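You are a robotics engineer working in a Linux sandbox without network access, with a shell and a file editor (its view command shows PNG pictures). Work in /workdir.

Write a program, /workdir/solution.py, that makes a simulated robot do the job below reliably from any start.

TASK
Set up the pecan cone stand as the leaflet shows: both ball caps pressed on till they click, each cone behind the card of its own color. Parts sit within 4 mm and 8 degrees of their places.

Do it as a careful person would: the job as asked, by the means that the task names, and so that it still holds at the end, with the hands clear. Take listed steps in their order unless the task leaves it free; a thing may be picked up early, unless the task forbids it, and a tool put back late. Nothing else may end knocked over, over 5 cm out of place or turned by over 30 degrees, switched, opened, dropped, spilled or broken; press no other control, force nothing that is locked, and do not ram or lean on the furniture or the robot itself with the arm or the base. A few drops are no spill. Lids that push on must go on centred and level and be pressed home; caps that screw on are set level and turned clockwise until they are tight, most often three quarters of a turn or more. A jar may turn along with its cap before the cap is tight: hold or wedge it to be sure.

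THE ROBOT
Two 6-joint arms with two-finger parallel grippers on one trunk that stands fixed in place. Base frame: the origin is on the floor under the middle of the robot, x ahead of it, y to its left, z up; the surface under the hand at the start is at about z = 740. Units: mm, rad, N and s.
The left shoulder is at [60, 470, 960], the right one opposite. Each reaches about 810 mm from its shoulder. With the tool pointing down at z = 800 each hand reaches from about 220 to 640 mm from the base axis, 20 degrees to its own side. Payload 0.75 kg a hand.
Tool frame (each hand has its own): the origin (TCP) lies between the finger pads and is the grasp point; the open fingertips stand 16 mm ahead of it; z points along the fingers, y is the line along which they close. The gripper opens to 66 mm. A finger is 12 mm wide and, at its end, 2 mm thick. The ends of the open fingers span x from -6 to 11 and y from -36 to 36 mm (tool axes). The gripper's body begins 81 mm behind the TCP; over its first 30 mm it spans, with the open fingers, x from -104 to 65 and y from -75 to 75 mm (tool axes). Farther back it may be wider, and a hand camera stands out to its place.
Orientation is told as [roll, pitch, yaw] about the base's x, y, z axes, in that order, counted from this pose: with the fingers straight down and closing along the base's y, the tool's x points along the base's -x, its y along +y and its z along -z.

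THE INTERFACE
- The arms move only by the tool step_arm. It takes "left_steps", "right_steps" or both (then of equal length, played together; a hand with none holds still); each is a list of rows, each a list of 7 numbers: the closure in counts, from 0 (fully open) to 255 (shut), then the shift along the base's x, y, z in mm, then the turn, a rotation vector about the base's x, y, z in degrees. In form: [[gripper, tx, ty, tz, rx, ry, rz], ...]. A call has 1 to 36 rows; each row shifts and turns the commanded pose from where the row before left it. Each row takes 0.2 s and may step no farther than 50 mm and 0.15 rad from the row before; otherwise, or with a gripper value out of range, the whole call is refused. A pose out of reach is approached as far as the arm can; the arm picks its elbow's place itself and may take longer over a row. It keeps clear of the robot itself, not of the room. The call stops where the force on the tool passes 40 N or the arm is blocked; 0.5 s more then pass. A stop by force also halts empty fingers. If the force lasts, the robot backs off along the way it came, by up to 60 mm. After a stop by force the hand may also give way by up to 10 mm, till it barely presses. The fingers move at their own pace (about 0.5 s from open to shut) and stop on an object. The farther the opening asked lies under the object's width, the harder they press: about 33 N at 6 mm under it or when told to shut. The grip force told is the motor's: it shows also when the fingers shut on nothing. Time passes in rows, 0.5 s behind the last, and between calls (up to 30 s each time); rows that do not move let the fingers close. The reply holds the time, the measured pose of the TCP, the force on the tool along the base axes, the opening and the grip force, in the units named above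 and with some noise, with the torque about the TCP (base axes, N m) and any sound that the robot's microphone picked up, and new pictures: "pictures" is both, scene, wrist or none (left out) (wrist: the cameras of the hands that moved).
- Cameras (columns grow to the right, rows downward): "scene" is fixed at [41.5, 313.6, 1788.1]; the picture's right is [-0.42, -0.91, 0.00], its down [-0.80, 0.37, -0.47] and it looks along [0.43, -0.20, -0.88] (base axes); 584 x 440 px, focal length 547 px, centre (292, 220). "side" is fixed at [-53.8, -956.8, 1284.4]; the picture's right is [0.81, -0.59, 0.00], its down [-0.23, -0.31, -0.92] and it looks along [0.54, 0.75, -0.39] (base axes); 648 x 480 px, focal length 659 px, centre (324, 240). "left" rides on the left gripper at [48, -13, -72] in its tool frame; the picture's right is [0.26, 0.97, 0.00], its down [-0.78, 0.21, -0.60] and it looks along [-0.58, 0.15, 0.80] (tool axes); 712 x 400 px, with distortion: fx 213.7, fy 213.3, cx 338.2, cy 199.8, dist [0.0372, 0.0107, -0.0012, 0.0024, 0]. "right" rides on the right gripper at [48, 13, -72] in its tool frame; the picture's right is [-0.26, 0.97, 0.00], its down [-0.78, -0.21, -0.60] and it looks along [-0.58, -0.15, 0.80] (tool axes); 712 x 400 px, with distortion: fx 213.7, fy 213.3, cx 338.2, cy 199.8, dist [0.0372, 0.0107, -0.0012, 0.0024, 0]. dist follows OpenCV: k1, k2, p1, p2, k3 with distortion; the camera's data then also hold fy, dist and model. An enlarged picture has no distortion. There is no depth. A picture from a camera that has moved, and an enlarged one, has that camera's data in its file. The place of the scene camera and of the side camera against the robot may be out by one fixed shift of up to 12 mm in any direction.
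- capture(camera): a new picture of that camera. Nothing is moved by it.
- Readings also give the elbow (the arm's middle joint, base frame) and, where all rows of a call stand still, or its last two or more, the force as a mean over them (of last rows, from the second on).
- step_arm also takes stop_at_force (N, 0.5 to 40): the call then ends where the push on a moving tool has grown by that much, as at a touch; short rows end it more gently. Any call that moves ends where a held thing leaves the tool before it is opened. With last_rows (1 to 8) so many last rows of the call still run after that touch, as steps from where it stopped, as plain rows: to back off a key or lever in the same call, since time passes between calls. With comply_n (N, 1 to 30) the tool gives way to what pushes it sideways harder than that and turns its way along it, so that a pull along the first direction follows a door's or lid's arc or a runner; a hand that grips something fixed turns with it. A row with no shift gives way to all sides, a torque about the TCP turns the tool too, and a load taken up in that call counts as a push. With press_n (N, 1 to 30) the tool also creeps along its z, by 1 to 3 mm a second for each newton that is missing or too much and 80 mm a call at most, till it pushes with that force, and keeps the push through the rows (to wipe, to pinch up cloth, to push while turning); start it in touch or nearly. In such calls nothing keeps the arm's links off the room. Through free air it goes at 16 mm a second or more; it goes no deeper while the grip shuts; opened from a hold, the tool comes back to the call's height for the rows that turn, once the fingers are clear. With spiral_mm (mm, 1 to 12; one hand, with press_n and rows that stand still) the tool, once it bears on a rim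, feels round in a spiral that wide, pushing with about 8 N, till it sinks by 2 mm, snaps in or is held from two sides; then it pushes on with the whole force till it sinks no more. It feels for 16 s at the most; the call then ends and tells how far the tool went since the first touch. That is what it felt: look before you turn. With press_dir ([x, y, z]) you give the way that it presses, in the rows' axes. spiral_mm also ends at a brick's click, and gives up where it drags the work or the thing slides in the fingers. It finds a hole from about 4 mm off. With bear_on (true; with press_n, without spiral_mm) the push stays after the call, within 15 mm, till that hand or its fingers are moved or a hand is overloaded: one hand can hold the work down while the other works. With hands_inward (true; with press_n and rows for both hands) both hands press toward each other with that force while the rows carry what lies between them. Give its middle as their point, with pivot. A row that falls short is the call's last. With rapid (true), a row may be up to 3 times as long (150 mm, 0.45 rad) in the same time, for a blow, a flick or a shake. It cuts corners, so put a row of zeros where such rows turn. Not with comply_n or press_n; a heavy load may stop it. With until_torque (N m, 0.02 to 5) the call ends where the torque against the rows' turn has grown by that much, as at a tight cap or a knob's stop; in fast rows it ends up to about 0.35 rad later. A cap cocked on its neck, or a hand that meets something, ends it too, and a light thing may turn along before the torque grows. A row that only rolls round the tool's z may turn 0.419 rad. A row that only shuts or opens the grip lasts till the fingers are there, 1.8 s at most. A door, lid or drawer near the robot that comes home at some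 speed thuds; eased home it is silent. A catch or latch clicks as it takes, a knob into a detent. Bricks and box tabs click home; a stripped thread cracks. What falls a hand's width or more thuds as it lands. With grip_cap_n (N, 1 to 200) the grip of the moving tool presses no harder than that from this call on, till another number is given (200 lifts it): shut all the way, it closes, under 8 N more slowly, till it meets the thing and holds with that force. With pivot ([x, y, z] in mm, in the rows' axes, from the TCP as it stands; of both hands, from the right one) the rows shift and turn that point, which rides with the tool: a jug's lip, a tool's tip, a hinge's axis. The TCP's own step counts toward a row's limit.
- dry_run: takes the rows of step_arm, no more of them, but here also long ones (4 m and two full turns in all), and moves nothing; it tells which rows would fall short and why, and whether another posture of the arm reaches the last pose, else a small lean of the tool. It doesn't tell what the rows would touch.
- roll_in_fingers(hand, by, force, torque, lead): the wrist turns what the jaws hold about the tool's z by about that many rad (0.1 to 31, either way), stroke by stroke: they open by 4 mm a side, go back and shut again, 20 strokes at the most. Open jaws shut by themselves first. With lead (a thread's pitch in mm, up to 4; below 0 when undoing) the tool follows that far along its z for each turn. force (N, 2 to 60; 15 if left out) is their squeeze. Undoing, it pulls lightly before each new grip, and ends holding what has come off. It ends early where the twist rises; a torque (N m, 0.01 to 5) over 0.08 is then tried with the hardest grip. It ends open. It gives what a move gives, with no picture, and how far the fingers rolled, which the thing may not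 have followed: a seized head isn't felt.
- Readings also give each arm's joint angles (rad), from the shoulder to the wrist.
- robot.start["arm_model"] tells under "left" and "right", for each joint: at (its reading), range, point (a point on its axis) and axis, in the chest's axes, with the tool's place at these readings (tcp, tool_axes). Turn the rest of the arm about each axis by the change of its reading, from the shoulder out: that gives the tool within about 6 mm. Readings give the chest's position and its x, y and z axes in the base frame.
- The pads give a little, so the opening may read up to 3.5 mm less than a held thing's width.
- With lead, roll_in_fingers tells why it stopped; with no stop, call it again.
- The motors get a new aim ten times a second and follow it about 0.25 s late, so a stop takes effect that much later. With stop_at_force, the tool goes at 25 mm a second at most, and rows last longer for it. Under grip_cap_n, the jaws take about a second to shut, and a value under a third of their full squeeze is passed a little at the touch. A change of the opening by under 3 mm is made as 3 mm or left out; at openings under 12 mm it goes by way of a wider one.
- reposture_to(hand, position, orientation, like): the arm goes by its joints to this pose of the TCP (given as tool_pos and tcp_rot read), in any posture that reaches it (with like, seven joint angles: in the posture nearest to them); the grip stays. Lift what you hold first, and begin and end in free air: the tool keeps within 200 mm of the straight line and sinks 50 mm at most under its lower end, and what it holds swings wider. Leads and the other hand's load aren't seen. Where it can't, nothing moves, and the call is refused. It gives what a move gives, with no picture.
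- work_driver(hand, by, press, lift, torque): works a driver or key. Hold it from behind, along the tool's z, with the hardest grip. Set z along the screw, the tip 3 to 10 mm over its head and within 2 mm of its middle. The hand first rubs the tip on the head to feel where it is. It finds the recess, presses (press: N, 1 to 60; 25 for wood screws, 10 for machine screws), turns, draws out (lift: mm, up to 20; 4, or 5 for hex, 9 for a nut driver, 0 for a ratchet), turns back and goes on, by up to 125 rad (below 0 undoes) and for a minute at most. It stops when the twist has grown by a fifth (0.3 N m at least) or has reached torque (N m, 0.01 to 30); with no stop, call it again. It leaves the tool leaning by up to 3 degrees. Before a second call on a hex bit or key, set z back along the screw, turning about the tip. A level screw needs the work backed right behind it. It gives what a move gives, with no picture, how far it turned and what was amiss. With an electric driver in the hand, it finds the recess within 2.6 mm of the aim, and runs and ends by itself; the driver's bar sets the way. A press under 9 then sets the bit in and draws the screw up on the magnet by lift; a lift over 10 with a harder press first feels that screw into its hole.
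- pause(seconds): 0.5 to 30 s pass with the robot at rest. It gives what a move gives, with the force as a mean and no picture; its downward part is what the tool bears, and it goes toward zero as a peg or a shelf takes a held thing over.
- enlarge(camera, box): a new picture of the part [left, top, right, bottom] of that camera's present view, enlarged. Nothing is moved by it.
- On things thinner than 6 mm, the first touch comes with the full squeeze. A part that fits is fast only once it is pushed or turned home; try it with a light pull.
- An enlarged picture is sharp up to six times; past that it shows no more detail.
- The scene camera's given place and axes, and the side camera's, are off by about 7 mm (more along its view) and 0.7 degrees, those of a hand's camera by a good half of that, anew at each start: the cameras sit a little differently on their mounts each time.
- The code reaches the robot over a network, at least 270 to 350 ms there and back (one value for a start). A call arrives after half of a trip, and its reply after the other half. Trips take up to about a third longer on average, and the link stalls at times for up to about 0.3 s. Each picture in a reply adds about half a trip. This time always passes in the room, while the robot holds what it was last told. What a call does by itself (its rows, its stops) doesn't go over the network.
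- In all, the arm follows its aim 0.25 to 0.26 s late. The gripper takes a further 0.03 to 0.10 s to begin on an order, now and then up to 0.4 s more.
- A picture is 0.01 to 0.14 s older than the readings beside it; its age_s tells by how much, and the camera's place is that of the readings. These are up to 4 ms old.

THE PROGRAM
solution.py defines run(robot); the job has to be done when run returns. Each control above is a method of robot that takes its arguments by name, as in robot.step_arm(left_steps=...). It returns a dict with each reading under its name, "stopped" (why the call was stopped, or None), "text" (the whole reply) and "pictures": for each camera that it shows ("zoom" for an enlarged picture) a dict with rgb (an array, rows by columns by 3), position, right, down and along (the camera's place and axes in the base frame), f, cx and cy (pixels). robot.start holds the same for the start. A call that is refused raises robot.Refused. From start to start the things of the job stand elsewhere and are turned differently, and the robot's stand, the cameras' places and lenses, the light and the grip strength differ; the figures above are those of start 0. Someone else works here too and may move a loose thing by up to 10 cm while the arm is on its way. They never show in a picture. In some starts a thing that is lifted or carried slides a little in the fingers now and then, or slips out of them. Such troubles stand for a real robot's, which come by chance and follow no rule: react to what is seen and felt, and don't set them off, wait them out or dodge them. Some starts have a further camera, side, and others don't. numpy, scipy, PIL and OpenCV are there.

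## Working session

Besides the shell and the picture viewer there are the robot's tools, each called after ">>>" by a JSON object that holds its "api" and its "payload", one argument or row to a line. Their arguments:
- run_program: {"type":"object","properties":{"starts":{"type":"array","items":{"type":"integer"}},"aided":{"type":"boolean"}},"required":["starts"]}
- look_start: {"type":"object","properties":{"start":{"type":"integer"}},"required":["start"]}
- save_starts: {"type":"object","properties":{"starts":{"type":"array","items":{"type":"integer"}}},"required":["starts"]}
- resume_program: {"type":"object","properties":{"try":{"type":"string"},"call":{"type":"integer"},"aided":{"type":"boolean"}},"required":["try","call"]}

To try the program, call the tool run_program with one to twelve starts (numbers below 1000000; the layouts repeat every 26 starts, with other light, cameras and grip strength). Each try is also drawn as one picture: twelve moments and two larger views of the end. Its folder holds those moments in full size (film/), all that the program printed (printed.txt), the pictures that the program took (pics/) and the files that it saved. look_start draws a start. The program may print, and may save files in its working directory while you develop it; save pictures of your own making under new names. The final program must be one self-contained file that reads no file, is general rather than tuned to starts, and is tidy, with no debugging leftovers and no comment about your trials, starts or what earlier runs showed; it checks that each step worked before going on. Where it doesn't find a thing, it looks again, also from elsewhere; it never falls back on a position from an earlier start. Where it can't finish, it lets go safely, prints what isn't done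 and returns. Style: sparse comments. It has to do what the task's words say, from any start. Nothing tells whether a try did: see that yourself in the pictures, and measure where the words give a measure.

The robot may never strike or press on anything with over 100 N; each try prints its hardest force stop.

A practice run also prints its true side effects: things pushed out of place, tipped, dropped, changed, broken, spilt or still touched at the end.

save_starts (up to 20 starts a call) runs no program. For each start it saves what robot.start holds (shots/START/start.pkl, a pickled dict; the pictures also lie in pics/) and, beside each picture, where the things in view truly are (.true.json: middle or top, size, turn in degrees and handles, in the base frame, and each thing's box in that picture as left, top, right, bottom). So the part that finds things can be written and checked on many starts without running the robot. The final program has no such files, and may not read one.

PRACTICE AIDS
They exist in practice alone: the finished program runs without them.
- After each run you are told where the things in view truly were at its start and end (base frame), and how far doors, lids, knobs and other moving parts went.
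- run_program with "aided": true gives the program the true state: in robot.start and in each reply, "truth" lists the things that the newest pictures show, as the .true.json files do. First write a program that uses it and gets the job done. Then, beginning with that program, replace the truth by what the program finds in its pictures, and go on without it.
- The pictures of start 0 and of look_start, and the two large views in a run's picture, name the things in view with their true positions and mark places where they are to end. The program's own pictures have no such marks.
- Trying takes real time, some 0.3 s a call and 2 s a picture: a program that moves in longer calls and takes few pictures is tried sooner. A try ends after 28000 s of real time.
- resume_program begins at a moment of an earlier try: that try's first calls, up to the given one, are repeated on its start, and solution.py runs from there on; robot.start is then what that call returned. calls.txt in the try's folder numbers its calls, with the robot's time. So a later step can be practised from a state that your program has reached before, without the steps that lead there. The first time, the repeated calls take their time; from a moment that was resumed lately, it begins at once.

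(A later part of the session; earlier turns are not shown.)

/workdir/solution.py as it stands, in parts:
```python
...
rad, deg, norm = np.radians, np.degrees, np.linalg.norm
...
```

>>> {"api": "run_program", "payload": {
  "starts": [156008,158622,161216,163820,166400,169003,171605,174211,176815,179419,182023,184609]
}}

```text
start 156008: the program ran to its end; ended at 1688 s after 844 calls; force stops 0; side effects: none; picture: runs/047_start156008/film.png
truly, at the start (base frame, mm): stand base middle [546.0, 67.0, 748.0], turned -86.0 degrees; end board middle [484.0, -196.0, 812.0], turned -89.0 degrees; cone shelf middle [301.0, 37.0, 745.0], turned -92.0 degrees; sign post middle [528.0, -295.0, 788.0], turned -89.0 degrees; end board middle [485.0, -246.0, 812.0], turned -89.0 degrees; cone shelf middle [399.0, -2.0, 745.0], turned -86.0 degrees; sign post middle [444.0, -297.0, 788.0], turned -89.0 degrees; sign board middle [625.0, -231.0, 762.0], turned -107.0 degrees; red pecan cone middle [405.0, 255.0, 753.0], turned -90.0 degrees; red pecan cone middle [565.0, 331.0, 753.0], turned -90.0 degrees; red flavor card middle [492.0, -360.0, 766.0], turned -89.0 degrees; green pecan cone middle [405.0, 331.0, 753.0], turned -90.0 degrees; green pecan cone middle [565.0, 407.0, 753.0], turned -90.0 degrees; green flavor card middle [540.0, -359.0, 766.0], turned -89.0 degrees; blue pecan cone middle [405.0, 407.0, 753.0], turned -90.0 degrees; blue pecan cone middle [565.0, 255.0, 753.0], turned -90.0 degrees
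truly, at the end (base frame, mm): stand base middle [395.0, -9.0, 748.0], turned -26.0 degrees; end board middle [502.0, -46.0, 812.0], turned -26.0 degrees; cone shelf middle [417.0, 35.0, 861.0], turned -26.0 degrees; sign post middle [518.0, -13.0, 908.0], turned -146.0 degrees; end board middle [300.0, 53.0, 812.0], turned -26.0 degrees; cone shelf middle [385.0, -28.0, 833.0], turned -26.0 degrees; sign post middle [316.0, 85.0, 908.0], turned -116.0 degrees; sign board middle [417.0, 36.0, 959.0], turned -26.0 degrees; red pecan cone middle [356.0, 65.0, 853.0], turned -95.0 degrees; red pecan cone middle [324.0, 2.0, 826.0], turned -98.0 degrees; red flavor card middle [302.0, -43.0, 766.0], turned -26.0 degrees; green pecan cone middle [417.0, 35.0, 854.0], turned -95.0 degrees; green pecan cone middle [384.0, -29.0, 825.0], turned -93.0 degrees; green flavor card middle [363.0, -73.0, 766.0], turned -26.0 degrees; blue pecan cone middle [478.0, 5.0, 854.0], turned 178.0 degrees; blue pecan cone middle [445.0, -59.0, 826.0], turned -89.0 degrees
the stand is set up

start 158622: the program ran to its end; ended at 1983 s after 942 calls; force stops 0; side effects: none; picture: runs/047_start158622/film.png
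truly, at the start (base frame, mm): stand base middle [559.0, 53.0, 748.0], turned -82.0 degrees; end board middle [457.0, -177.0, 812.0], turned -86.0 degrees; cone shelf middle [302.0, 23.0, 745.0], turned -84.0 degrees; sign post middle [506.0, -273.0, 788.0], turned -86.0 degrees; end board middle [461.0, -227.0, 812.0], turned -86.0 degrees; cone shelf middle [401.0, 81.0, 745.0], turned -92.0 degrees; sign post middle [422.0, -279.0, 788.0], turned -86.0 degrees; sign board middle [642.0, -216.0, 762.0], turned 122.0 degrees; red pecan cone middle [405.0, 255.0, 753.0], turned -90.0 degrees; red pecan cone middle [565.0, 331.0, 753.0], turned -90.0 degrees; red flavor card middle [473.0, -340.0, 766.0], turned -86.0 degrees; green pecan cone middle [405.0, 331.0, 753.0], turned -90.0 degrees; green pecan cone middle [565.0, 407.0, 753.0], turned -90.0 degrees; green flavor card middle [520.0, -337.0, 766.0], turned -86.0 degrees; blue pecan cone middle [405.0, 407.0, 753.0], turned -90.0 degrees; blue pecan cone middle [565.0, 255.0, 753.0], turned -90.0 degrees
truly, at the end (base frame, mm): stand base middle [392.0, 2.0, 748.0], turned -23.0 degrees; end board middle [500.0, -29.0, 812.0], turned -23.0 degrees; cone shelf middle [383.0, -17.0, 833.0], turned 157.0 degrees; sign post middle [515.0, 5.0, 908.0], turned -129.0 degrees; end board middle [294.0, 59.0, 812.0], turned -23.0 degrees; cone shelf middle [412.0, 49.0, 861.0], turned -23.0 degrees; sign post middle [308.0, 93.0, 908.0], turned -114.0 degrees; sign board middle [411.0, 48.0, 959.0], turned -23.0 degrees; red pecan cone middle [350.0, 76.0, 854.0], turned -93.0 degrees; red pecan cone middle [320.0, 9.0, 826.0], turned -95.0 degrees; red flavor card middle [301.0, -37.0, 766.0], turned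 -23.0 degrees; green pecan cone middle [412.0, 49.0, 853.0], turned 179.0 degrees; green pecan cone middle [382.0, -18.0, 826.0], turned -86.0 degrees; green flavor card middle [363.0, -66.0, 766.0], turned 157.0 degrees; blue pecan cone middle [475.0, 22.0, 854.0], turned -178.0 degrees; blue pecan cone middle [445.0, -44.0, 826.0], turned -63.0 degrees
the blue cone slipped out of the left hand; looking again
the green card slipped out of the right hand; looking again
the stand is set up

start 161216: the program ran to its end; ended at 1556 s after 793 calls; force stops 0; side effects: none; picture: runs/047_start161216/film.png
truly, at the start (base frame, mm): stand base middle [548.0, 115.0, 748.0], turned -88.0 degrees; end board middle [496.0, -98.0, 812.0], turned -94.0 degrees; cone shelf middle [284.0, 95.0, 745.0], turned -90.0 degrees; sign post middle [530.0, -201.0, 788.0], turned -94.0 degrees; end board middle [492.0, -148.0, 812.0], turned -94.0 degrees; cone shelf middle [384.0, 90.0, 745.0], turned -80.0 degrees; sign post middle [447.0, -195.0, 788.0], turned -94.0 degrees; sign board middle [729.0, -155.0, 762.0], turned 128.0 degrees; red pecan cone middle [405.0, 305.0, 753.0], turned -90.0 degrees; red pecan cone middle [565.0, 381.0, 753.0], turned -90.0 degrees; red flavor card middle [488.0, -262.0, 766.0], turned -94.0 degrees; green pecan cone middle [405.0, 381.0, 753.0], turned -90.0 degrees; green pecan cone middle [565.0, 457.0, 753.0], turned -90.0 degrees; green flavor card middle [536.0, -266.0, 766.0], turned -94.0 degrees; blue pecan cone middle [405.0, 457.0, 753.0], turned -90.0 degrees; blue pecan cone middle [565.0, 305.0, 753.0], turned -90.0 degrees
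truly, at the end (base frame, mm): stand base middle [388.0, 60.0, 748.0], turned -6.0 degrees; end board middle [501.0, 61.0, 812.0], turned -7.0 degrees; cone shelf middle [394.0, 108.0, 861.0], turned 174.0 degrees; sign post middle [505.0, 97.0, 908.0], turned -127.0 degrees; end board middle [278.0, 85.0, 812.0], turned -7.0 degrees; cone shelf middle [385.0, 38.0, 833.0], turned -6.0 degrees; sign post middle [283.0, 121.0, 908.0], turned -141.0 degrees; sign board middle [393.0, 108.0, 959.0], turned -6.0 degrees; red pecan cone middle [327.0, 116.0, 853.0], turned -96.0 degrees; red pecan cone middle [318.0, 45.0, 825.0], turned -74.0 degrees; red flavor card middle [312.0, -6.0, 766.0], turned -6.0 degrees; green pecan cone middle [394.0, 109.0, 854.0], turned -77.0 degrees; green pecan cone middle [385.0, 38.0, 826.0], turned -70.0 degrees; green flavor card middle [380.0, -14.0, 766.0], turned -6.0 degrees; blue pecan cone middle [462.0, 101.0, 854.0], turned -76.0 degrees; blue pecan cone middle [453.0, 30.0, 826.0], turned -69.0 degrees
the stand is set up

start 163820: the program ran to its end; ended at 1597 s after 802 calls; force stops 0; side effects: none; picture: runs/047_start163820/film.png
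truly, at the start (base frame, mm): stand base middle [562.0, 53.0, 748.0], turned -85.0 degrees; end board middle [527.0, -176.0, 812.0], turned -75.0 degrees; cone shelf middle [317.0, 60.0, 745.0], turned -86.0 degrees; sign post middle [594.0, -262.0, 788.0], turned -75.0 degrees; end board middle [540.0, -225.0, 812.0], turned -75.0 degrees; cone shelf middle [400.0, 76.0, 745.0], turned -88.0 degrees; sign post middle [512.0, -284.0, 788.0], turned -75.0 degrees; sign board middle [721.0, -216.0, 762.0], turned -99.0 degrees; red pecan cone middle [405.0, 255.0, 753.0], turned -90.0 degrees; red pecan cone middle [565.0, 331.0, 753.0], turned -90.0 degrees; red flavor card middle [573.0, -334.0, 766.0], turned -75.0 degrees; green pecan cone middle [405.0, 331.0, 753.0], turned -90.0 degrees; green pecan cone middle [565.0, 407.0, 753.0], turned -90.0 degrees; green flavor card middle [620.0, -322.0, 766.0], turned -75.0 degrees; blue pecan cone middle [405.0, 407.0, 753.0], turned -90.0 degrees; blue pecan cone middle [565.0, 255.0, 753.0], turned -90.0 degrees
truly, at the end (base frame, mm): stand base middle [412.0, 7.0, 748.0], turned -35.0 degrees; end board middle [328.0, 83.0, 812.0], turned -35.0 degrees; cone shelf middle [441.0, 47.0, 861.0], turned -35.0 degrees; sign post middle [533.0, -18.0, 908.0], turned -5.0 degrees; end board middle [512.0, -47.0, 812.0], turned -35.0 degrees; cone shelf middle [399.0, -12.0, 833.0], turned 145.0 degrees; sign post middle [349.0, 112.0, 908.0], turned -110.0 degrees; sign board middle [441.0, 47.0, 959.0], turned -35.0 degrees; red pecan cone middle [385.0, 86.0, 853.0], turned -80.0 degrees; red pecan cone middle [343.0, 28.0, 826.0], turned -108.0 degrees; red flavor card middle [315.0, -12.0, 766.0], turned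 -35.0 degrees; green pecan cone middle [441.0, 47.0, 854.0], turned 170.0 degrees; green pecan cone middle [399.0, -12.0, 826.0], turned -96.0 degrees; green flavor card middle [369.0, -53.0, 766.0], turned -35.0 degrees; blue pecan cone middle [497.0, 8.0, 854.0], turned 171.0 degrees; blue pecan cone middle [454.0, -51.0, 826.0], turned -97.0 degrees
the fingers don't get down round the shelf; looking again
the stand is set up

start 166400: the program ran to its end; ended at 1899 s after 889 calls; force stops 0; side effects: none; picture: runs/047_start166400/film.png
truly, at the start (base frame, mm): stand base middle [592.0, 70.0, 748.0], turned -85.0 degrees; end board middle [510.0, -123.0, 812.0], turned -86.0 degrees; cone shelf middle [355.0, 70.0, 745.0], turned -90.0 degrees; sign post middle [558.0, -220.0, 788.0], turned -86.0 degrees; end board middle [513.0, -173.0, 812.0], turned -86.0 degrees; cone shelf middle [441.0, 55.0, 745.0], turned -92.0 degrees; sign post middle [474.0, -225.0, 788.0], turned -86.0 degrees; sign board middle [516.0, -409.0, 762.0], turned -164.0 degrees; red pecan cone middle [455.0, 255.0, 753.0], turned -90.0 degrees; red pecan cone middle [615.0, 331.0, 753.0], turned -90.0 degrees; red flavor card middle [524.0, -286.0, 766.0], turned -86.0 degrees; green pecan cone middle [455.0, 331.0, 753.0], turned -90.0 degrees; green pecan cone middle [615.0, 407.0, 753.0], turned -90.0 degrees; green flavor card middle [572.0, -283.0, 766.0], turned -86.0 degrees; blue pecan cone middle [455.0, 407.0, 753.0], turned -90.0 degrees; blue pecan cone middle [615.0, 255.0, 753.0], turned -90.0 degrees
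truly, at the end (base frame, mm): stand base middle [430.0, 27.0, 748.0], turned -5.0 degrees; end board middle [542.0, 32.0, 812.0], turned -5.0 degrees; cone shelf middle [434.0, 77.0, 861.0], turned -5.0 degrees; sign post middle [546.0, 67.0, 908.0], turned -3.0 degrees; end board middle [319.0, 51.0, 812.0], turned -5.0 degrees; cone shelf middle [428.0, 5.0, 833.0], turned -5.0 degrees; sign post middle [322.0, 87.0, 908.0], turned -110.0 degrees; sign board middle [434.0, 76.0, 959.0], turned 175.0 degrees; red pecan cone middle [366.0, 83.0, 854.0], turned -114.0 degrees; red pecan cone middle [360.0, 11.0, 825.0], turned -50.0 degrees; red flavor card middle [356.0, -40.0, 766.0], turned -5.0 degrees; green pecan cone middle [434.0, 77.0, 854.0], turned -70.0 degrees; green pecan cone middle [428.0, 5.0, 826.0], turned -70.0 degrees; green flavor card middle [424.0, -44.0, 766.0], turned -5.0 degrees; blue pecan cone middle [502.0, 71.0, 854.0], turned -77.0 degrees; blue pecan cone middle [496.0, -1.0, 826.0], turned -75.0 degrees
the stand is set up

start 169003: the program ran to its end; ended at 2713 s after 1291 calls; force stops 0; side effects: none; picture: runs/047_start169003/film.png
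truly, at the start (base frame, mm): stand base middle [582.0, -6.0, 748.0], turned -179.0 degrees; end board middle [470.0, -158.0, 812.0], turned -95.0 degrees; cone shelf middle [309.0, 26.0, 745.0], turned -85.0 degrees; sign post middle [502.0, -262.0, 788.0], turned -95.0 degrees; end board middle [465.0, -208.0, 812.0], turned -95.0 degrees; cone shelf middle [397.0, 28.0, 745.0], turned -88.0 degrees; sign post middle [419.0, -254.0, 788.0], turned -95.0 degrees; sign board middle [698.0, -206.0, 762.0], turned -168.0 degrees; red pecan cone middle [405.0, 255.0, 753.0], turned -90.0 degrees; red pecan cone middle [565.0, 331.0, 753.0], turned -90.0 degrees; red flavor card middle [459.0, -322.0, 766.0], turned -95.0 degrees; green pecan cone middle [405.0, 331.0, 753.0], turned -90.0 degrees; green pecan cone middle [565.0, 407.0, 753.0], turned -90.0 degrees; green flavor card middle [506.0, -327.0, 766.0], turned -95.0 degrees; blue pecan cone middle [405.0, 407.0, 753.0], turned -90.0 degrees; blue pecan cone middle [565.0, 255.0, 753.0], turned -90.0 degrees
truly, at the end (base frame, mm): stand base middle [405.0, 25.0, 748.0], turned -20.0 degrees; end board middle [514.0, 0.0, 812.0], turned -20.0 degrees; cone shelf middle [421.0, 71.0, 861.0], turned -20.0 degrees; sign post middle [527.0, 33.0, 908.0], turned -141.0 degrees; end board middle [304.0, 76.0, 812.0], turned -20.0 degrees; cone shelf middle [396.0, 4.0, 833.0], turned -20.0 degrees; sign post middle [316.0, 109.0, 908.0], turned -154.0 degrees; sign board middle [421.0, 71.0, 959.0], turned -20.0 degrees; red pecan cone middle [357.0, 94.0, 853.0], turned -87.0 degrees; red pecan cone middle [332.0, 27.0, 826.0], turned -90.0 degrees; red flavor card middle [458.0, -322.0, 766.0], turned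 -95.0 degrees; green pecan cone middle [421.0, 71.0, 853.0], turned -87.0 degrees; green pecan cone middle [396.0, 4.0, 826.0], turned -82.0 degrees; green flavor card middle [506.0, -326.0, 766.0], turned -95.0 degrees; blue pecan cone middle [485.0, 48.0, 853.0], turned -177.0 degrees; blue pecan cone middle [460.0, -19.0, 826.0], turned -85.0 degrees
the sign slipped out of the right hand; looking again
the blue card slipped out of the right hand; looking again
the fingers don't get down round the blue card; looking again
the blue card sits awkwardly in the fingers; looking again
the blue card sits awkwardly in the fingers; looking again
the blue card sits awkwardly in the fingers; looking again
giving up: many moves led nowhere
not done: blue card, green card, red card

start 171605: the program ran to its end; ended at 1649 s after 814 calls; force stops 0; side effects: none; picture: runs/047_start171605/film.png
truly, at the start (base frame, mm): stand base middle [545.0, 52.0, 748.0], turned 82.0 degrees; end board middle [504.0, -163.0, 812.0], turned -100.0 degrees; cone shelf middle [304.0, 50.0, 745.0], turned -93.0 degrees; sign post middle [529.0, -268.0, 788.0], turned -100.0 degrees; end board middle [496.0, -212.0, 812.0], turned -100.0 degrees; cone shelf middle [393.0, 65.0, 745.0], turned -88.0 degrees; sign post middle [446.0, -255.0, 788.0], turned -100.0 degrees; sign board middle [667.0, -295.0, 762.0], turned -83.0 degrees; red pecan cone middle [405.0, 255.0, 753.0], turned -90.0 degrees; red pecan cone middle [565.0, 331.0, 753.0], turned -90.0 degrees; red flavor card middle [481.0, -325.0, 766.0], turned -100.0 degrees; green pecan cone middle [405.0, 331.0, 753.0], turned -90.0 degrees; green pecan cone middle [565.0, 407.0, 753.0], turned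 -90.0 degrees; green flavor card middle [528.0, -333.0, 766.0], turned -100.0 degrees; blue pecan cone middle [405.0, 407.0, 753.0], turned -90.0 degrees; blue pecan cone middle [565.0, 255.0, 753.0], turned -90.0 degrees
truly, at the end (base frame, mm): stand base middle [402.0, 15.0, 748.0], turned -15.0 degrees; end board middle [514.0, -1.0, 812.0], turned -15.0 degrees; cone shelf middle [415.0, 63.0, 861.0], turned -15.0 degrees; sign post middle [523.0, 34.0, 908.0], turned -136.0 degrees; end board middle [297.0, 59.0, 812.0], turned -15.0 degrees; cone shelf middle [396.0, -6.0, 833.0], turned -15.0 degrees; sign post middle [307.0, 93.0, 908.0], turned -90.0 degrees; sign board middle [416.0, 63.0, 959.0], turned -15.0 degrees; red pecan cone middle [350.0, 81.0, 853.0], turned -60.0 degrees; red pecan cone middle [330.0, 12.0, 826.0], turned -88.0 degrees; red flavor card middle [318.0, -38.0, 766.0], turned -15.0 degrees; green pecan cone middle [415.0, 63.0, 854.0], turned -86.0 degrees; green pecan cone middle [396.0, -6.0, 826.0], turned -79.0 degrees; green flavor card middle [382.0, -56.0, 766.0], turned -15.0 degrees; blue pecan cone middle [481.0, 45.0, 854.0], turned -87.0 degrees; blue pecan cone middle [461.0, -24.0, 826.0], turned -79.0 degrees
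the stand is set up

start 174211: the program ran to its end; ended at 1715 s after 864 calls; force stops 0; side effects: none; picture: runs/047_start174211/film.png
truly, at the start (base frame, mm): stand base middle [577.0, 20.0, 748.0], turned 172.0 degrees; end board middle [475.0, -148.0, 812.0], turned -90.0 degrees; cone shelf middle [292.0, 34.0, 745.0], turned -87.0 degrees; sign post middle [517.0, -248.0, 788.0], turned -90.0 degrees; end board middle [475.0, -198.0, 812.0], turned -90.0 degrees; cone shelf middle [381.0, 56.0, 745.0], turned -85.0 degrees; sign post middle [433.0, -248.0, 788.0], turned -90.0 degrees; sign board middle [664.0, -236.0, 762.0], turned 118.0 degrees; red pecan cone middle [405.0, 255.0, 753.0], turned -90.0 degrees; red pecan cone middle [565.0, 331.0, 753.0], turned -90.0 degrees; red flavor card middle [479.0, -312.0, 766.0], turned -90.0 degrees; green pecan cone middle [405.0, 331.0, 753.0], turned -90.0 degrees; green pecan cone middle [565.0, 407.0, 753.0], turned -90.0 degrees; green flavor card middle [527.0, -312.0, 766.0], turned -90.0 degrees; blue pecan cone middle [405.0, 407.0, 753.0], turned -90.0 degrees; blue pecan cone middle [565.0, 255.0, 753.0], turned -90.0 degrees
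truly, at the end (base frame, mm): stand base middle [401.0, 36.0, 748.0], turned -29.0 degrees; end board middle [505.0, -6.0, 812.0], turned -30.0 degrees; cone shelf middle [389.0, 18.0, 833.0], turned -30.0 degrees; sign post middle [523.0, 25.0, 908.0], turned -149.0 degrees; end board middle [310.0, 104.0, 812.0], turned -30.0 degrees; cone shelf middle [425.0, 80.0, 861.0], turned -29.0 degrees; sign post middle [328.0, 135.0, 908.0], turned -89.0 degrees; sign board middle [425.0, 80.0, 959.0], turned -29.0 degrees; red pecan cone middle [366.0, 113.0, 854.0], turned -99.0 degrees; red pecan cone middle [331.0, 51.0, 826.0], turned -34.0 degrees; red flavor card middle [306.0, 7.0, 766.0], turned -29.0 degrees; green pecan cone middle [425.0, 80.0, 854.0], turned -99.0 degrees; green pecan cone middle [389.0, 18.0, 826.0], turned -124.0 degrees; green flavor card middle [365.0, -27.0, 766.0], turned -29.0 degrees; blue pecan cone middle [484.0, 46.0, 854.0], turned -99.0 degrees; blue pecan cone middle [449.0, -16.0, 826.0], turned -93.0 degrees
the green cone slipped out of the left hand; looking again
the green card slipped out of the right hand; looking again
the stand is set up

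start 176815: the program ran to its end; ended at 1849 s after 880 calls; force stops 0; side effects: none; picture: runs/047_start176815/film.png
truly, at the start (base frame, mm): stand base middle [552.0, 61.0, 748.0], turned 93.0 degrees; end board middle [467.0, -171.0, 812.0], turned -93.0 degrees; cone shelf middle [295.0, 24.0, 745.0], turned -85.0 degrees; sign post middle [504.0, -273.0, 788.0], turned -93.0 degrees; end board middle [465.0, -221.0, 812.0], turned -93.0 degrees; cone shelf middle [402.0, 51.0, 745.0], turned -97.0 degrees; sign post middle [421.0, -269.0, 788.0], turned -93.0 degrees; sign board middle [665.0, -214.0, 762.0], turned -42.0 degrees; red pecan cone middle [405.0, 255.0, 753.0], turned -90.0 degrees; red pecan cone middle [565.0, 331.0, 753.0], turned -90.0 degrees; red flavor card middle [463.0, -335.0, 766.0], turned -93.0 degrees; green pecan cone middle [405.0, 331.0, 753.0], turned -90.0 degrees; green pecan cone middle [565.0, 407.0, 753.0], turned -90.0 degrees; green flavor card middle [511.0, -337.0, 766.0], turned -93.0 degrees; blue pecan cone middle [405.0, 407.0, 753.0], turned -90.0 degrees; blue pecan cone middle [565.0, 255.0, 753.0], turned -90.0 degrees
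truly, at the end (base frame, mm): stand base middle [395.0, 39.0, 748.0], turned -13.0 degrees; end board middle [508.0, 27.0, 812.0], turned -13.0 degrees; cone shelf middle [407.0, 87.0, 861.0], turned -13.0 degrees; sign post middle [516.0, 62.0, 908.0], turned -148.0 degrees; end board middle [289.0, 77.0, 812.0], turned -13.0 degrees; cone shelf middle [390.0, 17.0, 833.0], turned -13.0 degrees; sign post middle [298.0, 112.0, 908.0], turned -148.0 degrees; sign board middle [408.0, 86.0, 959.0], turned 167.0 degrees; red pecan cone middle [340.0, 102.0, 853.0], turned -58.0 degrees; red pecan cone middle [324.0, 32.0, 826.0], turned -86.0 degrees; red flavor card middle [314.0, -16.0, 766.0], turned -13.0 degrees; green pecan cone middle [407.0, 87.0, 853.0], turned -58.0 degrees; green pecan cone middle [390.0, 17.0, 826.0], turned -75.0 degrees; green flavor card middle [380.0, -31.0, 766.0], turned -13.0 degrees; blue pecan cone middle [473.0, 71.0, 854.0], turned -169.0 degrees; blue pecan cone middle [456.0, 1.0, 826.0], turned -75.0 degrees
the stand is set up

start 179419: the program ran to its end; ended at 1640 s after 815 calls; force stops 0; side effects: none; picture: runs/047_start179419/film.png
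truly, at the start (base frame, mm): stand base middle [558.0, 17.0, 748.0], turned -93.0 degrees; end board middle [467.0, -167.0, 812.0], turned -89.0 degrees; cone shelf middle [319.0, 75.0, 745.0], turned -92.0 degrees; sign post middle [512.0, -266.0, 788.0], turned -89.0 degrees; end board middle [468.0, -217.0, 812.0], turned -89.0 degrees; cone shelf middle [406.0, 81.0, 745.0], turned -84.0 degrees; sign post middle [428.0, -268.0, 788.0], turned -89.0 degrees; sign board middle [724.0, -251.0, 762.0], turned -78.0 degrees; red pecan cone middle [405.0, 255.0, 753.0], turned -90.0 degrees; red pecan cone middle [565.0, 331.0, 753.0], turned -90.0 degrees; red flavor card middle [475.0, -331.0, 766.0], turned -89.0 degrees; green pecan cone middle [405.0, 331.0, 753.0], turned -90.0 degrees; green pecan cone middle [565.0, 407.0, 753.0], turned -90.0 degrees; green flavor card middle [523.0, -330.0, 766.0], turned -89.0 degrees; blue pecan cone middle [405.0, 407.0, 753.0], turned -90.0 degrees; blue pecan cone middle [565.0, 255.0, 753.0], turned -90.0 degrees
truly, at the end (base frame, mm): stand base middle [409.0, 17.0, 748.0], turned -24.0 degrees; end board middle [517.0, -16.0, 812.0], turned -24.0 degrees; cone shelf middle [400.0, -3.0, 833.0], turned -24.0 degrees; sign post middle [532.0, 17.0, 908.0], turned -144.0 degrees; end board middle [312.0, 75.0, 812.0], turned -24.0 degrees; cone shelf middle [430.0, 63.0, 861.0], turned -24.0 degrees; sign post middle [327.0, 108.0, 908.0], turned -129.0 degrees; sign board middle [430.0, 61.0, 959.0], turned -24.0 degrees; red pecan cone middle [368.0, 90.0, 854.0], turned -94.0 degrees; red pecan cone middle [337.0, 25.0, 826.0], turned -97.0 degrees; red flavor card middle [317.0, -21.0, 766.0], turned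 -24.0 degrees; green pecan cone middle [430.0, 63.0, 854.0], turned -180.0 degrees; green pecan cone middle [399.0, -3.0, 826.0], turned -87.0 degrees; green flavor card middle [381.0, -49.0, 766.0], turned -24.0 degrees; blue pecan cone middle [492.0, 35.0, 854.0], turned -177.0 degrees; blue pecan cone middle [462.0, -31.0, 826.0], turned -88.0 degrees
the shelf isn't where it was; looking again
the stand is set up

start 182023: the program ran to its end; ended at 1687 s after 824 calls; force stops 0; side effects: none; picture: runs/047_start182023/film.png
truly, at the start (base frame, mm): stand base middle [523.0, 29.0, 748.0], turned -94.0 degrees; end board middle [431.0, -166.0, 812.0], turned -94.0 degrees; cone shelf middle [241.0, 58.0, 745.0], turned -90.0 degrees; sign post middle [467.0, -269.0, 788.0], turned -94.0 degrees; end board middle [428.0, -216.0, 812.0], turned -94.0 degrees; cone shelf middle [335.0, 58.0, 745.0], turned -86.0 degrees; sign post middle [383.0, -263.0, 788.0], turned -94.0 degrees; sign board middle [647.0, -298.0, 762.0], turned -101.0 degrees; red pecan cone middle [355.0, 255.0, 753.0], turned -90.0 degrees; red pecan cone middle [515.0, 331.0, 753.0], turned -90.0 degrees; red flavor card middle [424.0, -330.0, 766.0], turned -94.0 degrees; green pecan cone middle [355.0, 331.0, 753.0], turned -90.0 degrees; green pecan cone middle [515.0, 407.0, 753.0], turned -90.0 degrees; green flavor card middle [472.0, -334.0, 766.0], turned -94.0 degrees; blue pecan cone middle [355.0, 407.0, 753.0], turned -90.0 degrees; blue pecan cone middle [515.0, 255.0, 753.0], turned -90.0 degrees
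truly, at the end (base frame, mm): stand base middle [372.0, 28.0, 748.0], turned -35.0 degrees; end board middle [472.0, -26.0, 812.0], turned -35.0 degrees; cone shelf middle [359.0, 9.0, 833.0], turned 145.0 degrees; sign post middle [493.0, 3.0, 908.0], turned -110.0 degrees; end board middle [289.0, 104.0, 812.0], turned -35.0 degrees; cone shelf middle [401.0, 68.0, 861.0], turned -35.0 degrees; sign post middle [310.0, 133.0, 908.0], turned -110.0 degrees; sign board middle [401.0, 69.0, 959.0], turned -35.0 degrees; red pecan cone middle [346.0, 107.0, 853.0], turned -80.0 degrees; red pecan cone middle [304.0, 49.0, 826.0], turned -108.0 degrees; red flavor card middle [275.0, 9.0, 766.0], turned -35.0 degrees; green pecan cone middle [401.0, 68.0, 854.0], turned -61.0 degrees; green pecan cone middle [359.0, 9.0, 826.0], turned -96.0 degrees; green flavor card middle [331.0, -31.0, 766.0], turned -35.0 degrees; blue pecan cone middle [457.0, 29.0, 854.0], turned 170.0 degrees; blue pecan cone middle [414.0, -30.0, 826.0], turned -98.0 degrees
the shelf isn't where it was; looking again
the shelf slipped out of the left hand; looking again
the stand is set up

start 184609: the program ran to its end; ended at 1825 s after 896 calls; force stops 0; side effects: none; picture: runs/047_start184609/film.png
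truly, at the start (base frame, mm): stand base middle [570.0, 30.0, 748.0], turned -83.0 degrees; end board middle [475.0, -148.0, 812.0], turned -90.0 degrees; cone shelf middle [306.0, 66.0, 745.0], turned -89.0 degrees; sign post middle [517.0, -248.0, 788.0], turned -90.0 degrees; end board middle [475.0, -198.0, 812.0], turned -90.0 degrees; cone shelf middle [400.0, 75.0, 745.0], turned -98.0 degrees; sign post middle [433.0, -248.0, 788.0], turned -90.0 degrees; sign board middle [754.0, -256.0, 762.0], turned 133.0 degrees; red pecan cone middle [405.0, 255.0, 753.0], turned -90.0 degrees; red pecan cone middle [565.0, 331.0, 753.0], turned -90.0 degrees; red flavor card middle [479.0, -312.0, 766.0], turned -90.0 degrees; green pecan cone middle [405.0, 331.0, 753.0], turned -90.0 degrees; green pecan cone middle [565.0, 407.0, 753.0], turned -90.0 degrees; green flavor card middle [527.0, -312.0, 766.0], turned -90.0 degrees; blue pecan cone middle [405.0, 407.0, 753.0], turned -90.0 degrees; blue pecan cone middle [565.0, 255.0, 753.0], turned -90.0 degrees
truly, at the end (base frame, mm): stand base middle [411.0, 34.0, 748.0], turned -23.0 degrees; end board middle [520.0, 4.0, 812.0], turned -23.0 degrees; cone shelf middle [430.0, 79.0, 861.0], turned 158.0 degrees; sign post middle [533.0, 37.0, 908.0], turned -127.0 degrees; end board middle [312.0, 89.0, 812.0], turned -23.0 degrees; cone shelf middle [402.0, 14.0, 833.0], turned -22.0 degrees; sign post middle [326.0, 122.0, 908.0], turned -128.0 degrees; sign board middle [429.0, 79.0, 959.0], turned -22.0 degrees; red pecan cone middle [367.0, 105.0, 854.0], turned -93.0 degrees; red pecan cone middle [339.0, 40.0, 826.0], turned -94.0 degrees; red flavor card middle [319.0, -8.0, 766.0], turned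 -23.0 degrees; green pecan cone middle [430.0, 79.0, 854.0], turned -92.0 degrees; green pecan cone middle [401.0, 14.0, 826.0], turned -87.0 degrees; green flavor card middle [384.0, -33.0, 766.0], turned -23.0 degrees; blue pecan cone middle [493.0, 53.0, 854.0], turned -92.0 degrees; blue pecan cone middle [465.0, -12.0, 826.0], turned -85.0 degrees
the sign isn't where it was; looking again
the stand is set up
```

```bash
cd /workdir; export OMP_NUM_THREADS=1 PYTHONPATH=$PYTHONPATH:/workdir/dev; python3 dev/ends.py 047; cat dev/ends.py; cat /tmp/meas.py | head -60
```

```text
"""ends.py run-prefix : the inspection pictures of the hand's camera"""
import sys,glob,pickle; sys.path.insert(0,'/workdir/dev')
import cv2,numpy as np,re,os
from viz import sheet
ims=[]
for d in sorted(glob.glob(f'/workdir/runs/{sys.argv[1]}_*')):
    fs=sorted(glob.glob(d+'/pics/*.png'),key=lambda f:int(re.match(r'\d+',os.path.basename(f))[0]))
    fs=[f for f in fs[-6:] if cv2.imread(f).shape[1]==712]
    if not fs: continue
    im=cv2.imread(fs[-1])[:,130:580].copy(); cv2.putText(im,d.split('start')[-1],(5,390),0,1,(255,255,255),2); ims.append(im)
rows=[np.hstack([cv2.resize(i,(340,300)) for i in (ims+[0*ims[0]]*3)[k:k+4]]) for k in range(0,len(ims),4)]
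cv2.imwrite('/tmp/ends.png',np.vstack(rows))
import numpy as np
# base(x,y,yaw) | boards | shelves | posts | sign | cones red,red,green,green,blue,blue | cards red, green
D={
54600:"430 29 -3|543 37 319 49|433 78 428 7|545 73 321 85|432 78|366 82 360 11 433 79 428 7 501 75 496 3|359 -38 427 -42",
57203:"404 39 -29.4|508 -4 314 107|429 84 393 21|526 27 331 139|428 83|369 117 334 55 428 84 393 21 488 50 452 -12|309 9 370 -23",
59805:"382 9 -7|495 10 273 37|388 59 379 -12|500 46 278 73|388 59|320 67 311 -3 388 59 378 -12 455 51 446 -21|306 -56 374 -64",
62407:"394 32 -10|507 26 286 66|403 80 390 11|513 61 293 101|402 81|336 92 323 23 403 80 390 11 470 69 457 -1|314 -28 381 -40",
65009:"401 29 -8|514 27 292 59|409 78 398 8|520 63 298 95|409 78|341 88 331 18 409 78 398 8 476 69 465 -2|323 -34 391 -42",
67611:"400 39 -31|504 -7 312 109|427 81 389 21|523 24 330 139|425 82|368 116 330 56 427 81 389 21 485 47 447 -14|304 10 362 -25",
70213:"399 25 -21|509 -1 299 78|417 71 391 6|522 32 312 112|417 71|354 95 327 30 417 71 390 5 481 47 454 -18|310 -18 374 -42",
72815:"388 14 -6|501 16 278 40|394 63 385 -7|505 51 282 75|393 62|326 70 317 0 394 63 385 -8 461 55 453 -15|313 -53 381 -58",
75417:"447 35 -7|560 36 338 63|454 84 445 14|565 71 343 99|453 84|387 93 377 22 454 85 445 14 522 76 512 5|371 -30 439 -38",
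78021:"410 22 -38.4|507 -36 331 103|442 62 397 6|529 -8 354 131|441 61|389 104 343 48 442 62 396 6 495 20 450 -36|312 8 366 -34",
80623:"370 27 -36|470 -26 288 104|400 67 358 10|490 3 308 133|400 67|344 107 302 50 400 67 357 10 455 28 413 -29|273 9 328 -31",
83225:"404 13 -26|510 -24 309 75|426 57 393 -7|526 8 325 107|425 57|365 87 332 23 426 57 393 -7 487 27 454 -37|310 -23 371 -53"}
A=[]
for s,t in D.items():
    v=[float(x) for x in t.replace('|',' ').split()]; a=np.radians(v[2]); R=np.array([[np.cos(a),-np.sin(a)],[np.sin(a),np.cos(a)]])
    A.append((np.array(v[3:]).reshape(-1,2)-v[:2])@R)
A=np.array(A); m=np.median(A,0); print(np.round(m,1).tolist()); print(np.round(np.linalg.norm(A-m,axis=2).max(1),1))
```

View /tmp/ends.png

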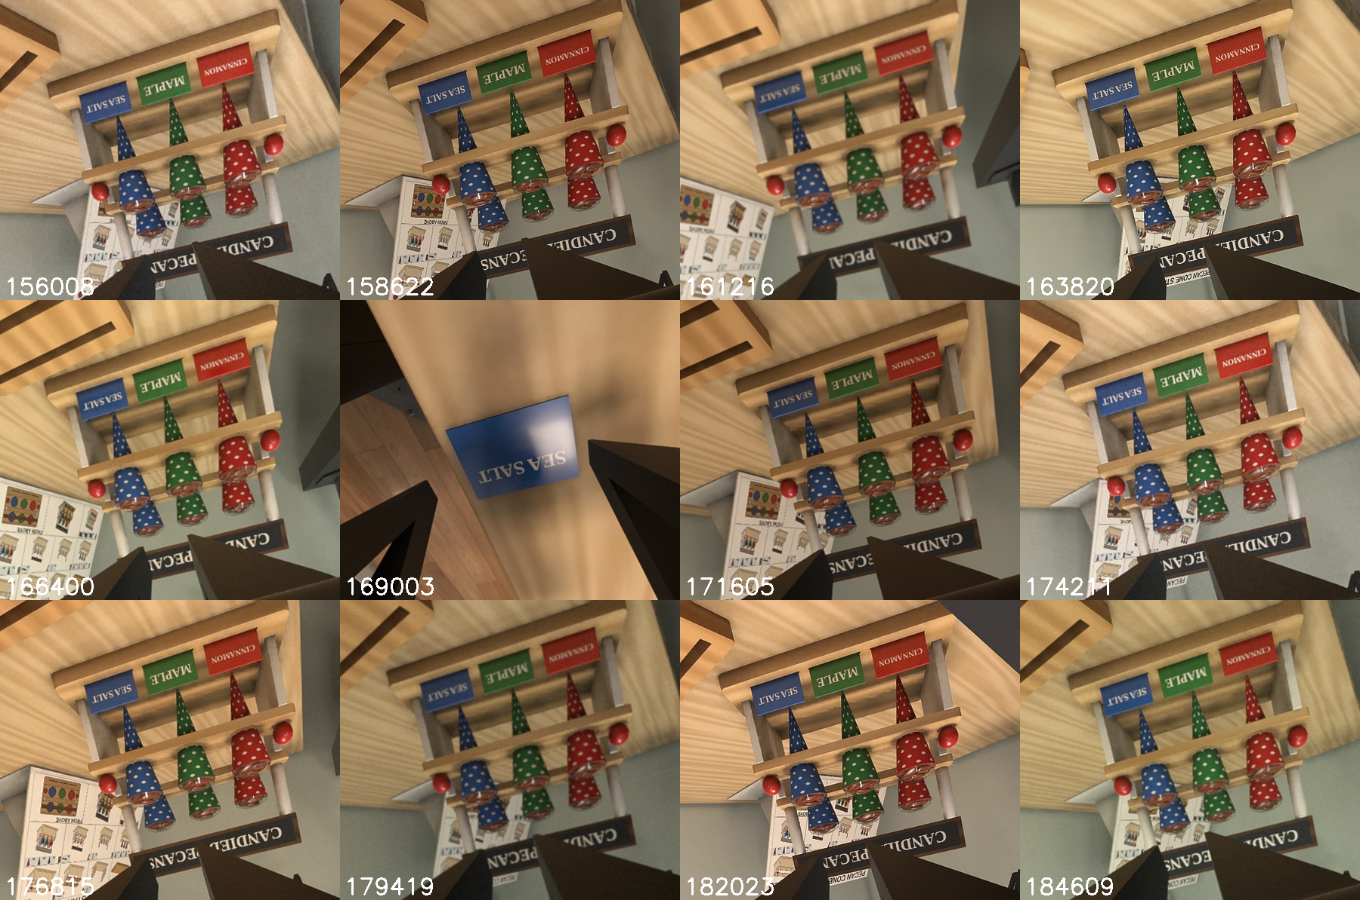

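```bash
cd /workdir; cat > /tmp/meas47.py <<'E'
import numpy as np
D={
156008:"395 -9 -26|502 -46 300 53|417 35 385 -28|518 -13 316 85|417 36|356 65 324 2 417 35 384 -29 478 5 445 -59|302 -43 363 -73",
158622:"392 2 -23|500 -29 294 59|412 49 383 -17|515 5 308 93|411 48|350 76 320 9 412 49 382 -18 475 22 445 -44|301 -37 363 -66",
161216:"388 60 -6.4|501 61 278 85|394 108 385 38|505 97 283 121|393 108|327 116 318 45 394 109 385 38 462 101 453 30|312 -6 380 -14",
163820:"412 7 -35|512 -47 328 83|441 47 399 -12|533 -18 349 112|441 47|385 86 343 28 441 47 399 -12 497 8 454 -51|315 -12 369 -53",
166400:"430 27 -5|542 32 319 51|434 77 428 5|546 67 322 87|434 76|366 83 360 11 434 77 428 5 502 71 496 -1|356 -40 424 -44",
171605:"402 15 -15|514 -1 297 59|415 63 396 -6|523 34 307 93|416 63|350 81 330 12 415 63 396 -6 481 45 461 -24|318 -38 382 -56",
174211:"401 36 -29.4|505 -6 310 104|425 80 389 18|523 25 328 135|425 80|366 113 331 51 425 80 389 18 484 46 449 -16|306 7 365 -27",
176815:"395 39 -13|508 27 289 77|407 87 390 17|516 62 298 112|408 86|340 102 324 32 407 87 390 17 473 71 456 1|314 -16 380 -31",
179419:"409 17 -24|517 -16 312 75|430 63 400 -3|532 17 327 108|430 61|368 90 337 25 430 63 399 -3 492 35 462 -31|317 -21 381 -49",
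182023:"372 28 -35|472 -26 289 104|401 68 359 9|493 3 310 133|401 69|346 107 304 49 401 68 359 9 457 29 414 -30|275 9 331 -31",
184609:"411 34 -22.6|520 4 312 89|430 79 402 14|533 37 326 122|429 79|367 105 339 40 430 79 401 14 493 53 465 -12|319 -8 384 -33"}
A=[]
for s,t in D.items():
    v=[float(x) for x in t.replace('|',' ').split()]; a=np.radians(v[2]); R=np.array([[np.cos(a),-np.sin(a)],[np.sin(a),np.cos(a)]])
    A.append((np.array(v[3:]).reshape(-1,2)-v[:2])@R)
A=np.array(A); m=np.median(A,0); print(np.round(m,1).tolist()); print(np.round(np.linalg.norm(A-m,axis=2).max(1),1))
E
python3 /tmp/meas47.py; cat runs/047_start169003/printed.txt; tail -5 runs/047_start169003/calls.txt; cmp solution.py /tmp/solution_047.py && echo same; for d in runs/047_*; do echo $d $(grep -ci "click\|snap" $d/calls.txt); done
```

```text
[[112.2, 13.7], [-112.5, 14.1], [0.5, 49.5], [-0.4, -21.9], [112.1, 49.8], [-112.0, 49.9], [0.0, 49.4], [-67.5, 49.8], [-68.6, -22.0], [0.5, 49.5], [-0.5, -22.3], [68.5, 49.5], [67.7, -22.4], [-68.5, -71.9], [0.2, -72.2]]
[1.1 1.9 2.2 1.9 1.5 1.9 1.3 2.2 1.4 1.6 2.2]
the sign slipped out of the right hand; looking again
the blue card slipped out of the right hand; looking again
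the fingers don't get down round the blue card; looking again
the blue card sits awkwardly in the fingers; looking again
the blue card sits awkwardly in the fingers; looking again
the blue card sits awkwardly in the fingers; looking again
giving up: many moves led nowhere
not done: blue card, green card, red card
1287 2700.1 s step_arm
1288 2701.4 s step_arm
1289 2709.7 s step_arm
1290 2711.4 s step_arm
1291 2712.5 s reposture_to
same
runs/047_start156008 0
runs/047_start158622 0
runs/047_start161216 0
runs/047_start163820 0
runs/047_start166400 0
runs/047_start169003 0
runs/047_start171605 0
runs/047_start174211 0
runs/047_start176815 0
runs/047_start179419 0
runs/047_start182023 0
runs/047_start184609 0
```

View /workdir/runs/047_start169003/film.png

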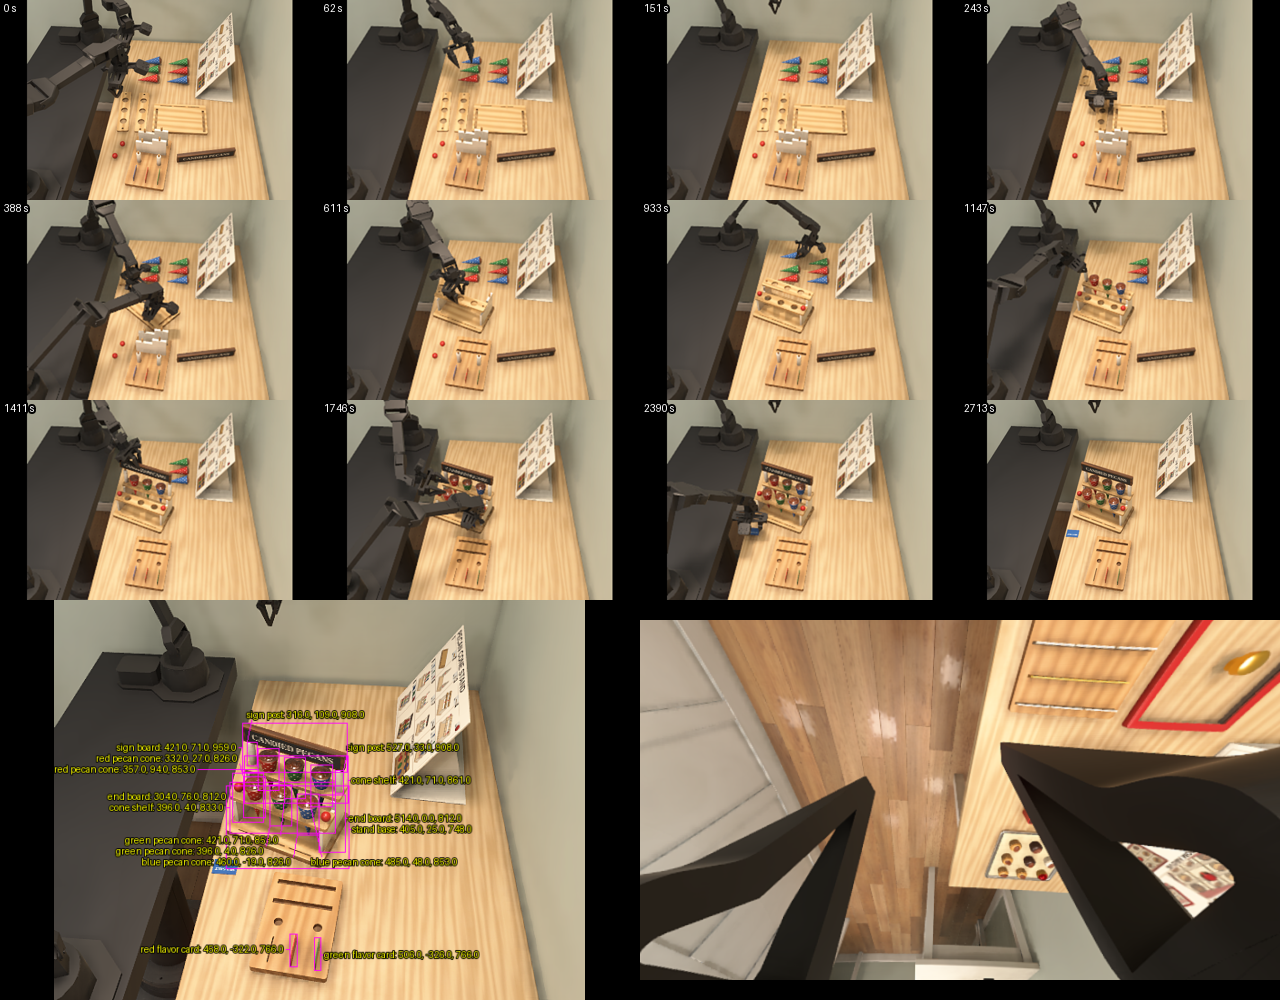

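```bash
cd /workdir; export OMP_NUM_THREADS=1 PYTHONPATH=$PYTHONPATH:/workdir/dev; cat /tmp/hp.py; ls runs/047_start169003/pics | grep png | tail -130 | tr '\n' ' '; grep -n "awkwardly\|led nowhere" solution.py
```

```text
import sys,glob,re,os,cv2,numpy as np
d,a,b=sys.argv[1],int(sys.argv[2]),int(sys.argv[3]); only=len(sys.argv)>4
fs=sorted(glob.glob(d+'/pics/*.png'),key=lambda f:int(re.match(r'\d+',os.path.basename(f))[0]))
ims=[]
for f in fs:
    n=int(re.match(r'\d+',os.path.basename(f))[0])
    if a<=n<=b:
        im=cv2.imread(f)
        if only and im.shape[1]!=712: continue
        im=cv2.resize(im,(300,190)); cv2.putText(im,str(n),(5,20),0,.7,(255,255,0),2); ims.append(im)
print(len(ims))
rows=[np.hstack((ims+[0*ims[0]]*5)[k:k+5]) for k in range(0,len(ims),5)]
cv2.imwrite('/tmp/hp.png',np.vstack(rows))
605_zoom.png 607_zoom.png 612_zoom.png 613_zoom.png 614_zoom.png 617_zoom.png 618_zoom.png 619_zoom.png 623_zoom.png 624_zoom.png 625_zoom.png 634_zoom.png 635_zoom.png 636_zoom.png 639_zoom.png 640_zoom.png 641_zoom.png 649_zoom.png 650_zoom.png 651_zoom.png 654_zoom.png 655_zoom.png 656_zoom.png 660_zoom.png 661_zoom.png 662_zoom.png 668_zoom.png 669_zoom.png 670_zoom.png 683_zoom.png 684_zoom.png 685_zoom.png 686_zoom.png 687_zoom.png 688_zoom.png 692_zoom.png 696_zoom.png 697_zoom.png 698_zoom.png 701_zoom.png 702_zoom.png 703_zoom.png 713_zoom.png 714_zoom.png 726_zoom.png 727_zoom.png 728_zoom.png 730_zoom.png 731_zoom.png 732_zoom.png 745_zoom.png 746_zoom.png 747_zoom.png 752_zoom.png 753_zoom.png 754_zoom.png 757_zoom.png 758_zoom.png 759_zoom.png 763_zoom.png 764_zoom.png 765_zoom.png 776_zoom.png 777_zoom.png 778_zoom.png 781_zoom.png 782_zoom.png 783_zoom.png 789_zoom.png 790_zoom.png 791_zoom.png 796_zoom.png 797_zoom.png 798_zoom.png 811_zoom.png 812_zoom.png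 813_zoom.png 816_zoom.png 817_zoom.png 818_zoom.png 824_zoom.png 825_zoom.png 826_zoom.png 831_zoom.png 832_zoom.png 833_zoom.png 842_zoom.png 843_zoom.png 844_zoom.png 848_zoom.png 849_zoom.png 850_zoom.png 856_zoom.png 857_zoom.png 858_zoom.png 862_zoom.png 863_zoom.png 864_zoom.png 872_zoom.png 873_zoom.png 874_zoom.png 876_zoom.png 877_zoom.png 878_zoom.png 896_zoom.png 897_zoom.png 898_zoom.png 916_zoom.png 917_zoom.png 918_zoom.png 932_zoom.png 933_zoom.png 934_zoom.png 935_zoom.png 936_zoom.png 937_zoom.png 941_zoom.png 945_zoom.png 946_zoom.png 947_zoom.png 966_zoom.png 967_zoom.png 968_zoom.png 973_zoom.png 974_zoom.png 975_zoom.png 996_zoom.png 997_zoom.png 998_zoom.png 999_zoom.png 2218:            raise Trouble(f"the {arm.held} sits awkwardly in the fingers")
2593:        """Lays a thing that has fallen awkwardly flat on the table, within reach of the arm that needs it."""
2637:            raise Trouble(f"the {thing} sits awkwardly in the fingers")
2787:        raise Trouble("many moves led nowhere")
```

```bash
cd /workdir; ls src; grep -n "^def \|^class \|^    def " src/i*.py src/j*.py
```

```text
a_geom.py
b_shape.py
c_parts.py
d_vision.py
e_arm.py
f_sight.py
g_motion.py
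h_plan.py
i_skill.py
j_job.py
src/i_skill.py:9:def surroundings(thing, margin):
src/i_skill.py:14:class Handler(Planner):
src/i_skill.py:17:    def sight(self, cameras, P, focus, thorough=False):
src/i_skill.py:22:    def make_sure_of(self, thing, arm, point):
src/i_skill.py:32:    def line_up(self, arm, target, points, tolerance, onward=10, look=None):
src/i_skill.py:42:    def grasp(self, arm, thing, hold, grips):
src/i_skill.py:64:    def shut_on(self, arm, thing, hold, grips):
src/i_skill.py:76:    def take(self, arm, thing, hold, grips, tip=UPRIGHT):
src/i_skill.py:83:    def let_go(self, arm):
src/i_skill.py:88:    def shift(self, thing, grips, plan):
src/i_skill.py:96:    def held_stances(self, arm, poses, rise, extra):
src/i_skill.py:101:    def best_stance(self, arm, poses, rise, extra=0.0):
src/i_skill.py:110:    def watch_held(self, arm, P, others=(), play=3, thorough=False):
src/i_skill.py:113:    def lay(self, arm, T):
src/i_skill.py:129:    def find_hole(self, arm):
src/i_skill.py:146:    def right_cap(self, cap, _):
src/i_skill.py:169:    def back_off(self, arm):
src/i_skill.py:182:    def recover(self, attempt):
src/i_skill.py:200:    def relay(self, thing, starts, ends, tip=UPRIGHT):
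src/i_skill.py:208:    def hand_over(self, giver, T, holds):
src/i_skill.py:237:    def slide(self, thing, way):
src/i_skill.py:265:    def set_level(self, arm, thing):
src/j_job.py:22:class Place:
src/j_job.py:25:    def __init__(self, name, kind, paint, *bearers):
src/j_job.py:30:    def goal(self):
src/j_job.py:35:    def entry(self):
src/j_job.py:38:    def surroundings(self):
src/j_job.py:41:    def holds(self, thing, slack=1.0):
src/j_job.py:49:def leaflet_steps():
src/j_job.py:65:class Job(Handler):
src/j_job.py:66:    def __init__(self, robot):
src/j_job.py:72:    def base(self):
src/j_job.py:75:    def left_at(self, place):
src/j_job.py:78:    def parts_for(self, place):
src/j_job.py:86:    def site_cost(self, poses):
src/j_job.py:100:    def bring_base(self):
src/j_job.py:120:    def move_aside(self, things, site, keep_clear):
src/j_job.py:130:    def fill(self, place):
src/j_job.py:151:    def name_cards(self):
src/j_job.py:166:    def already_there(self, place):
src/j_job.py:181:    def ends(self, thing, place, grips=None):
src/j_job.py:184:    def fetch(self, parts, place):
src/j_job.py:200:    def pass_on(self, thing, place):
src/j_job.py:204:    def turn_round(self, thing, place):
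src/j_job.py:210:    def clear_away(self, thing, place):
src/j_job.py:221:    def reach_for(self, thing, place):
src/j_job.py:230:    def make_handy(self, thing, _):
src/j_job.py:241:    def make_room(self, thing, _):
src/j_job.py:247:    def put_up(self, arm, place):
src/j_job.py:283:    def leave(self, thing, place):
src/j_job.py:290:    def seat(self, arm, place, look):
src/j_job.py:318:    def settle(self, arm, place, thing):
src/j_job.py:331:    def press_home(self, arm, forces):
src/j_job.py:342:    def press_cap(self, arm, place, cap):
src/j_job.py:357:    def set_aside(self, arm):
src/j_job.py:367:    def put_down(self, arm):
src/j_job.py:379:    def empty_hands(self):
src/j_job.py:389:    def persist(self, move, *arguments):
src/j_job.py:407:    def inspect(self):
src/j_job.py:433:    def assemble(self):
src/j_job.py:443:    def stand_down(self):
src/j_job.py:452:def run(robot):
```

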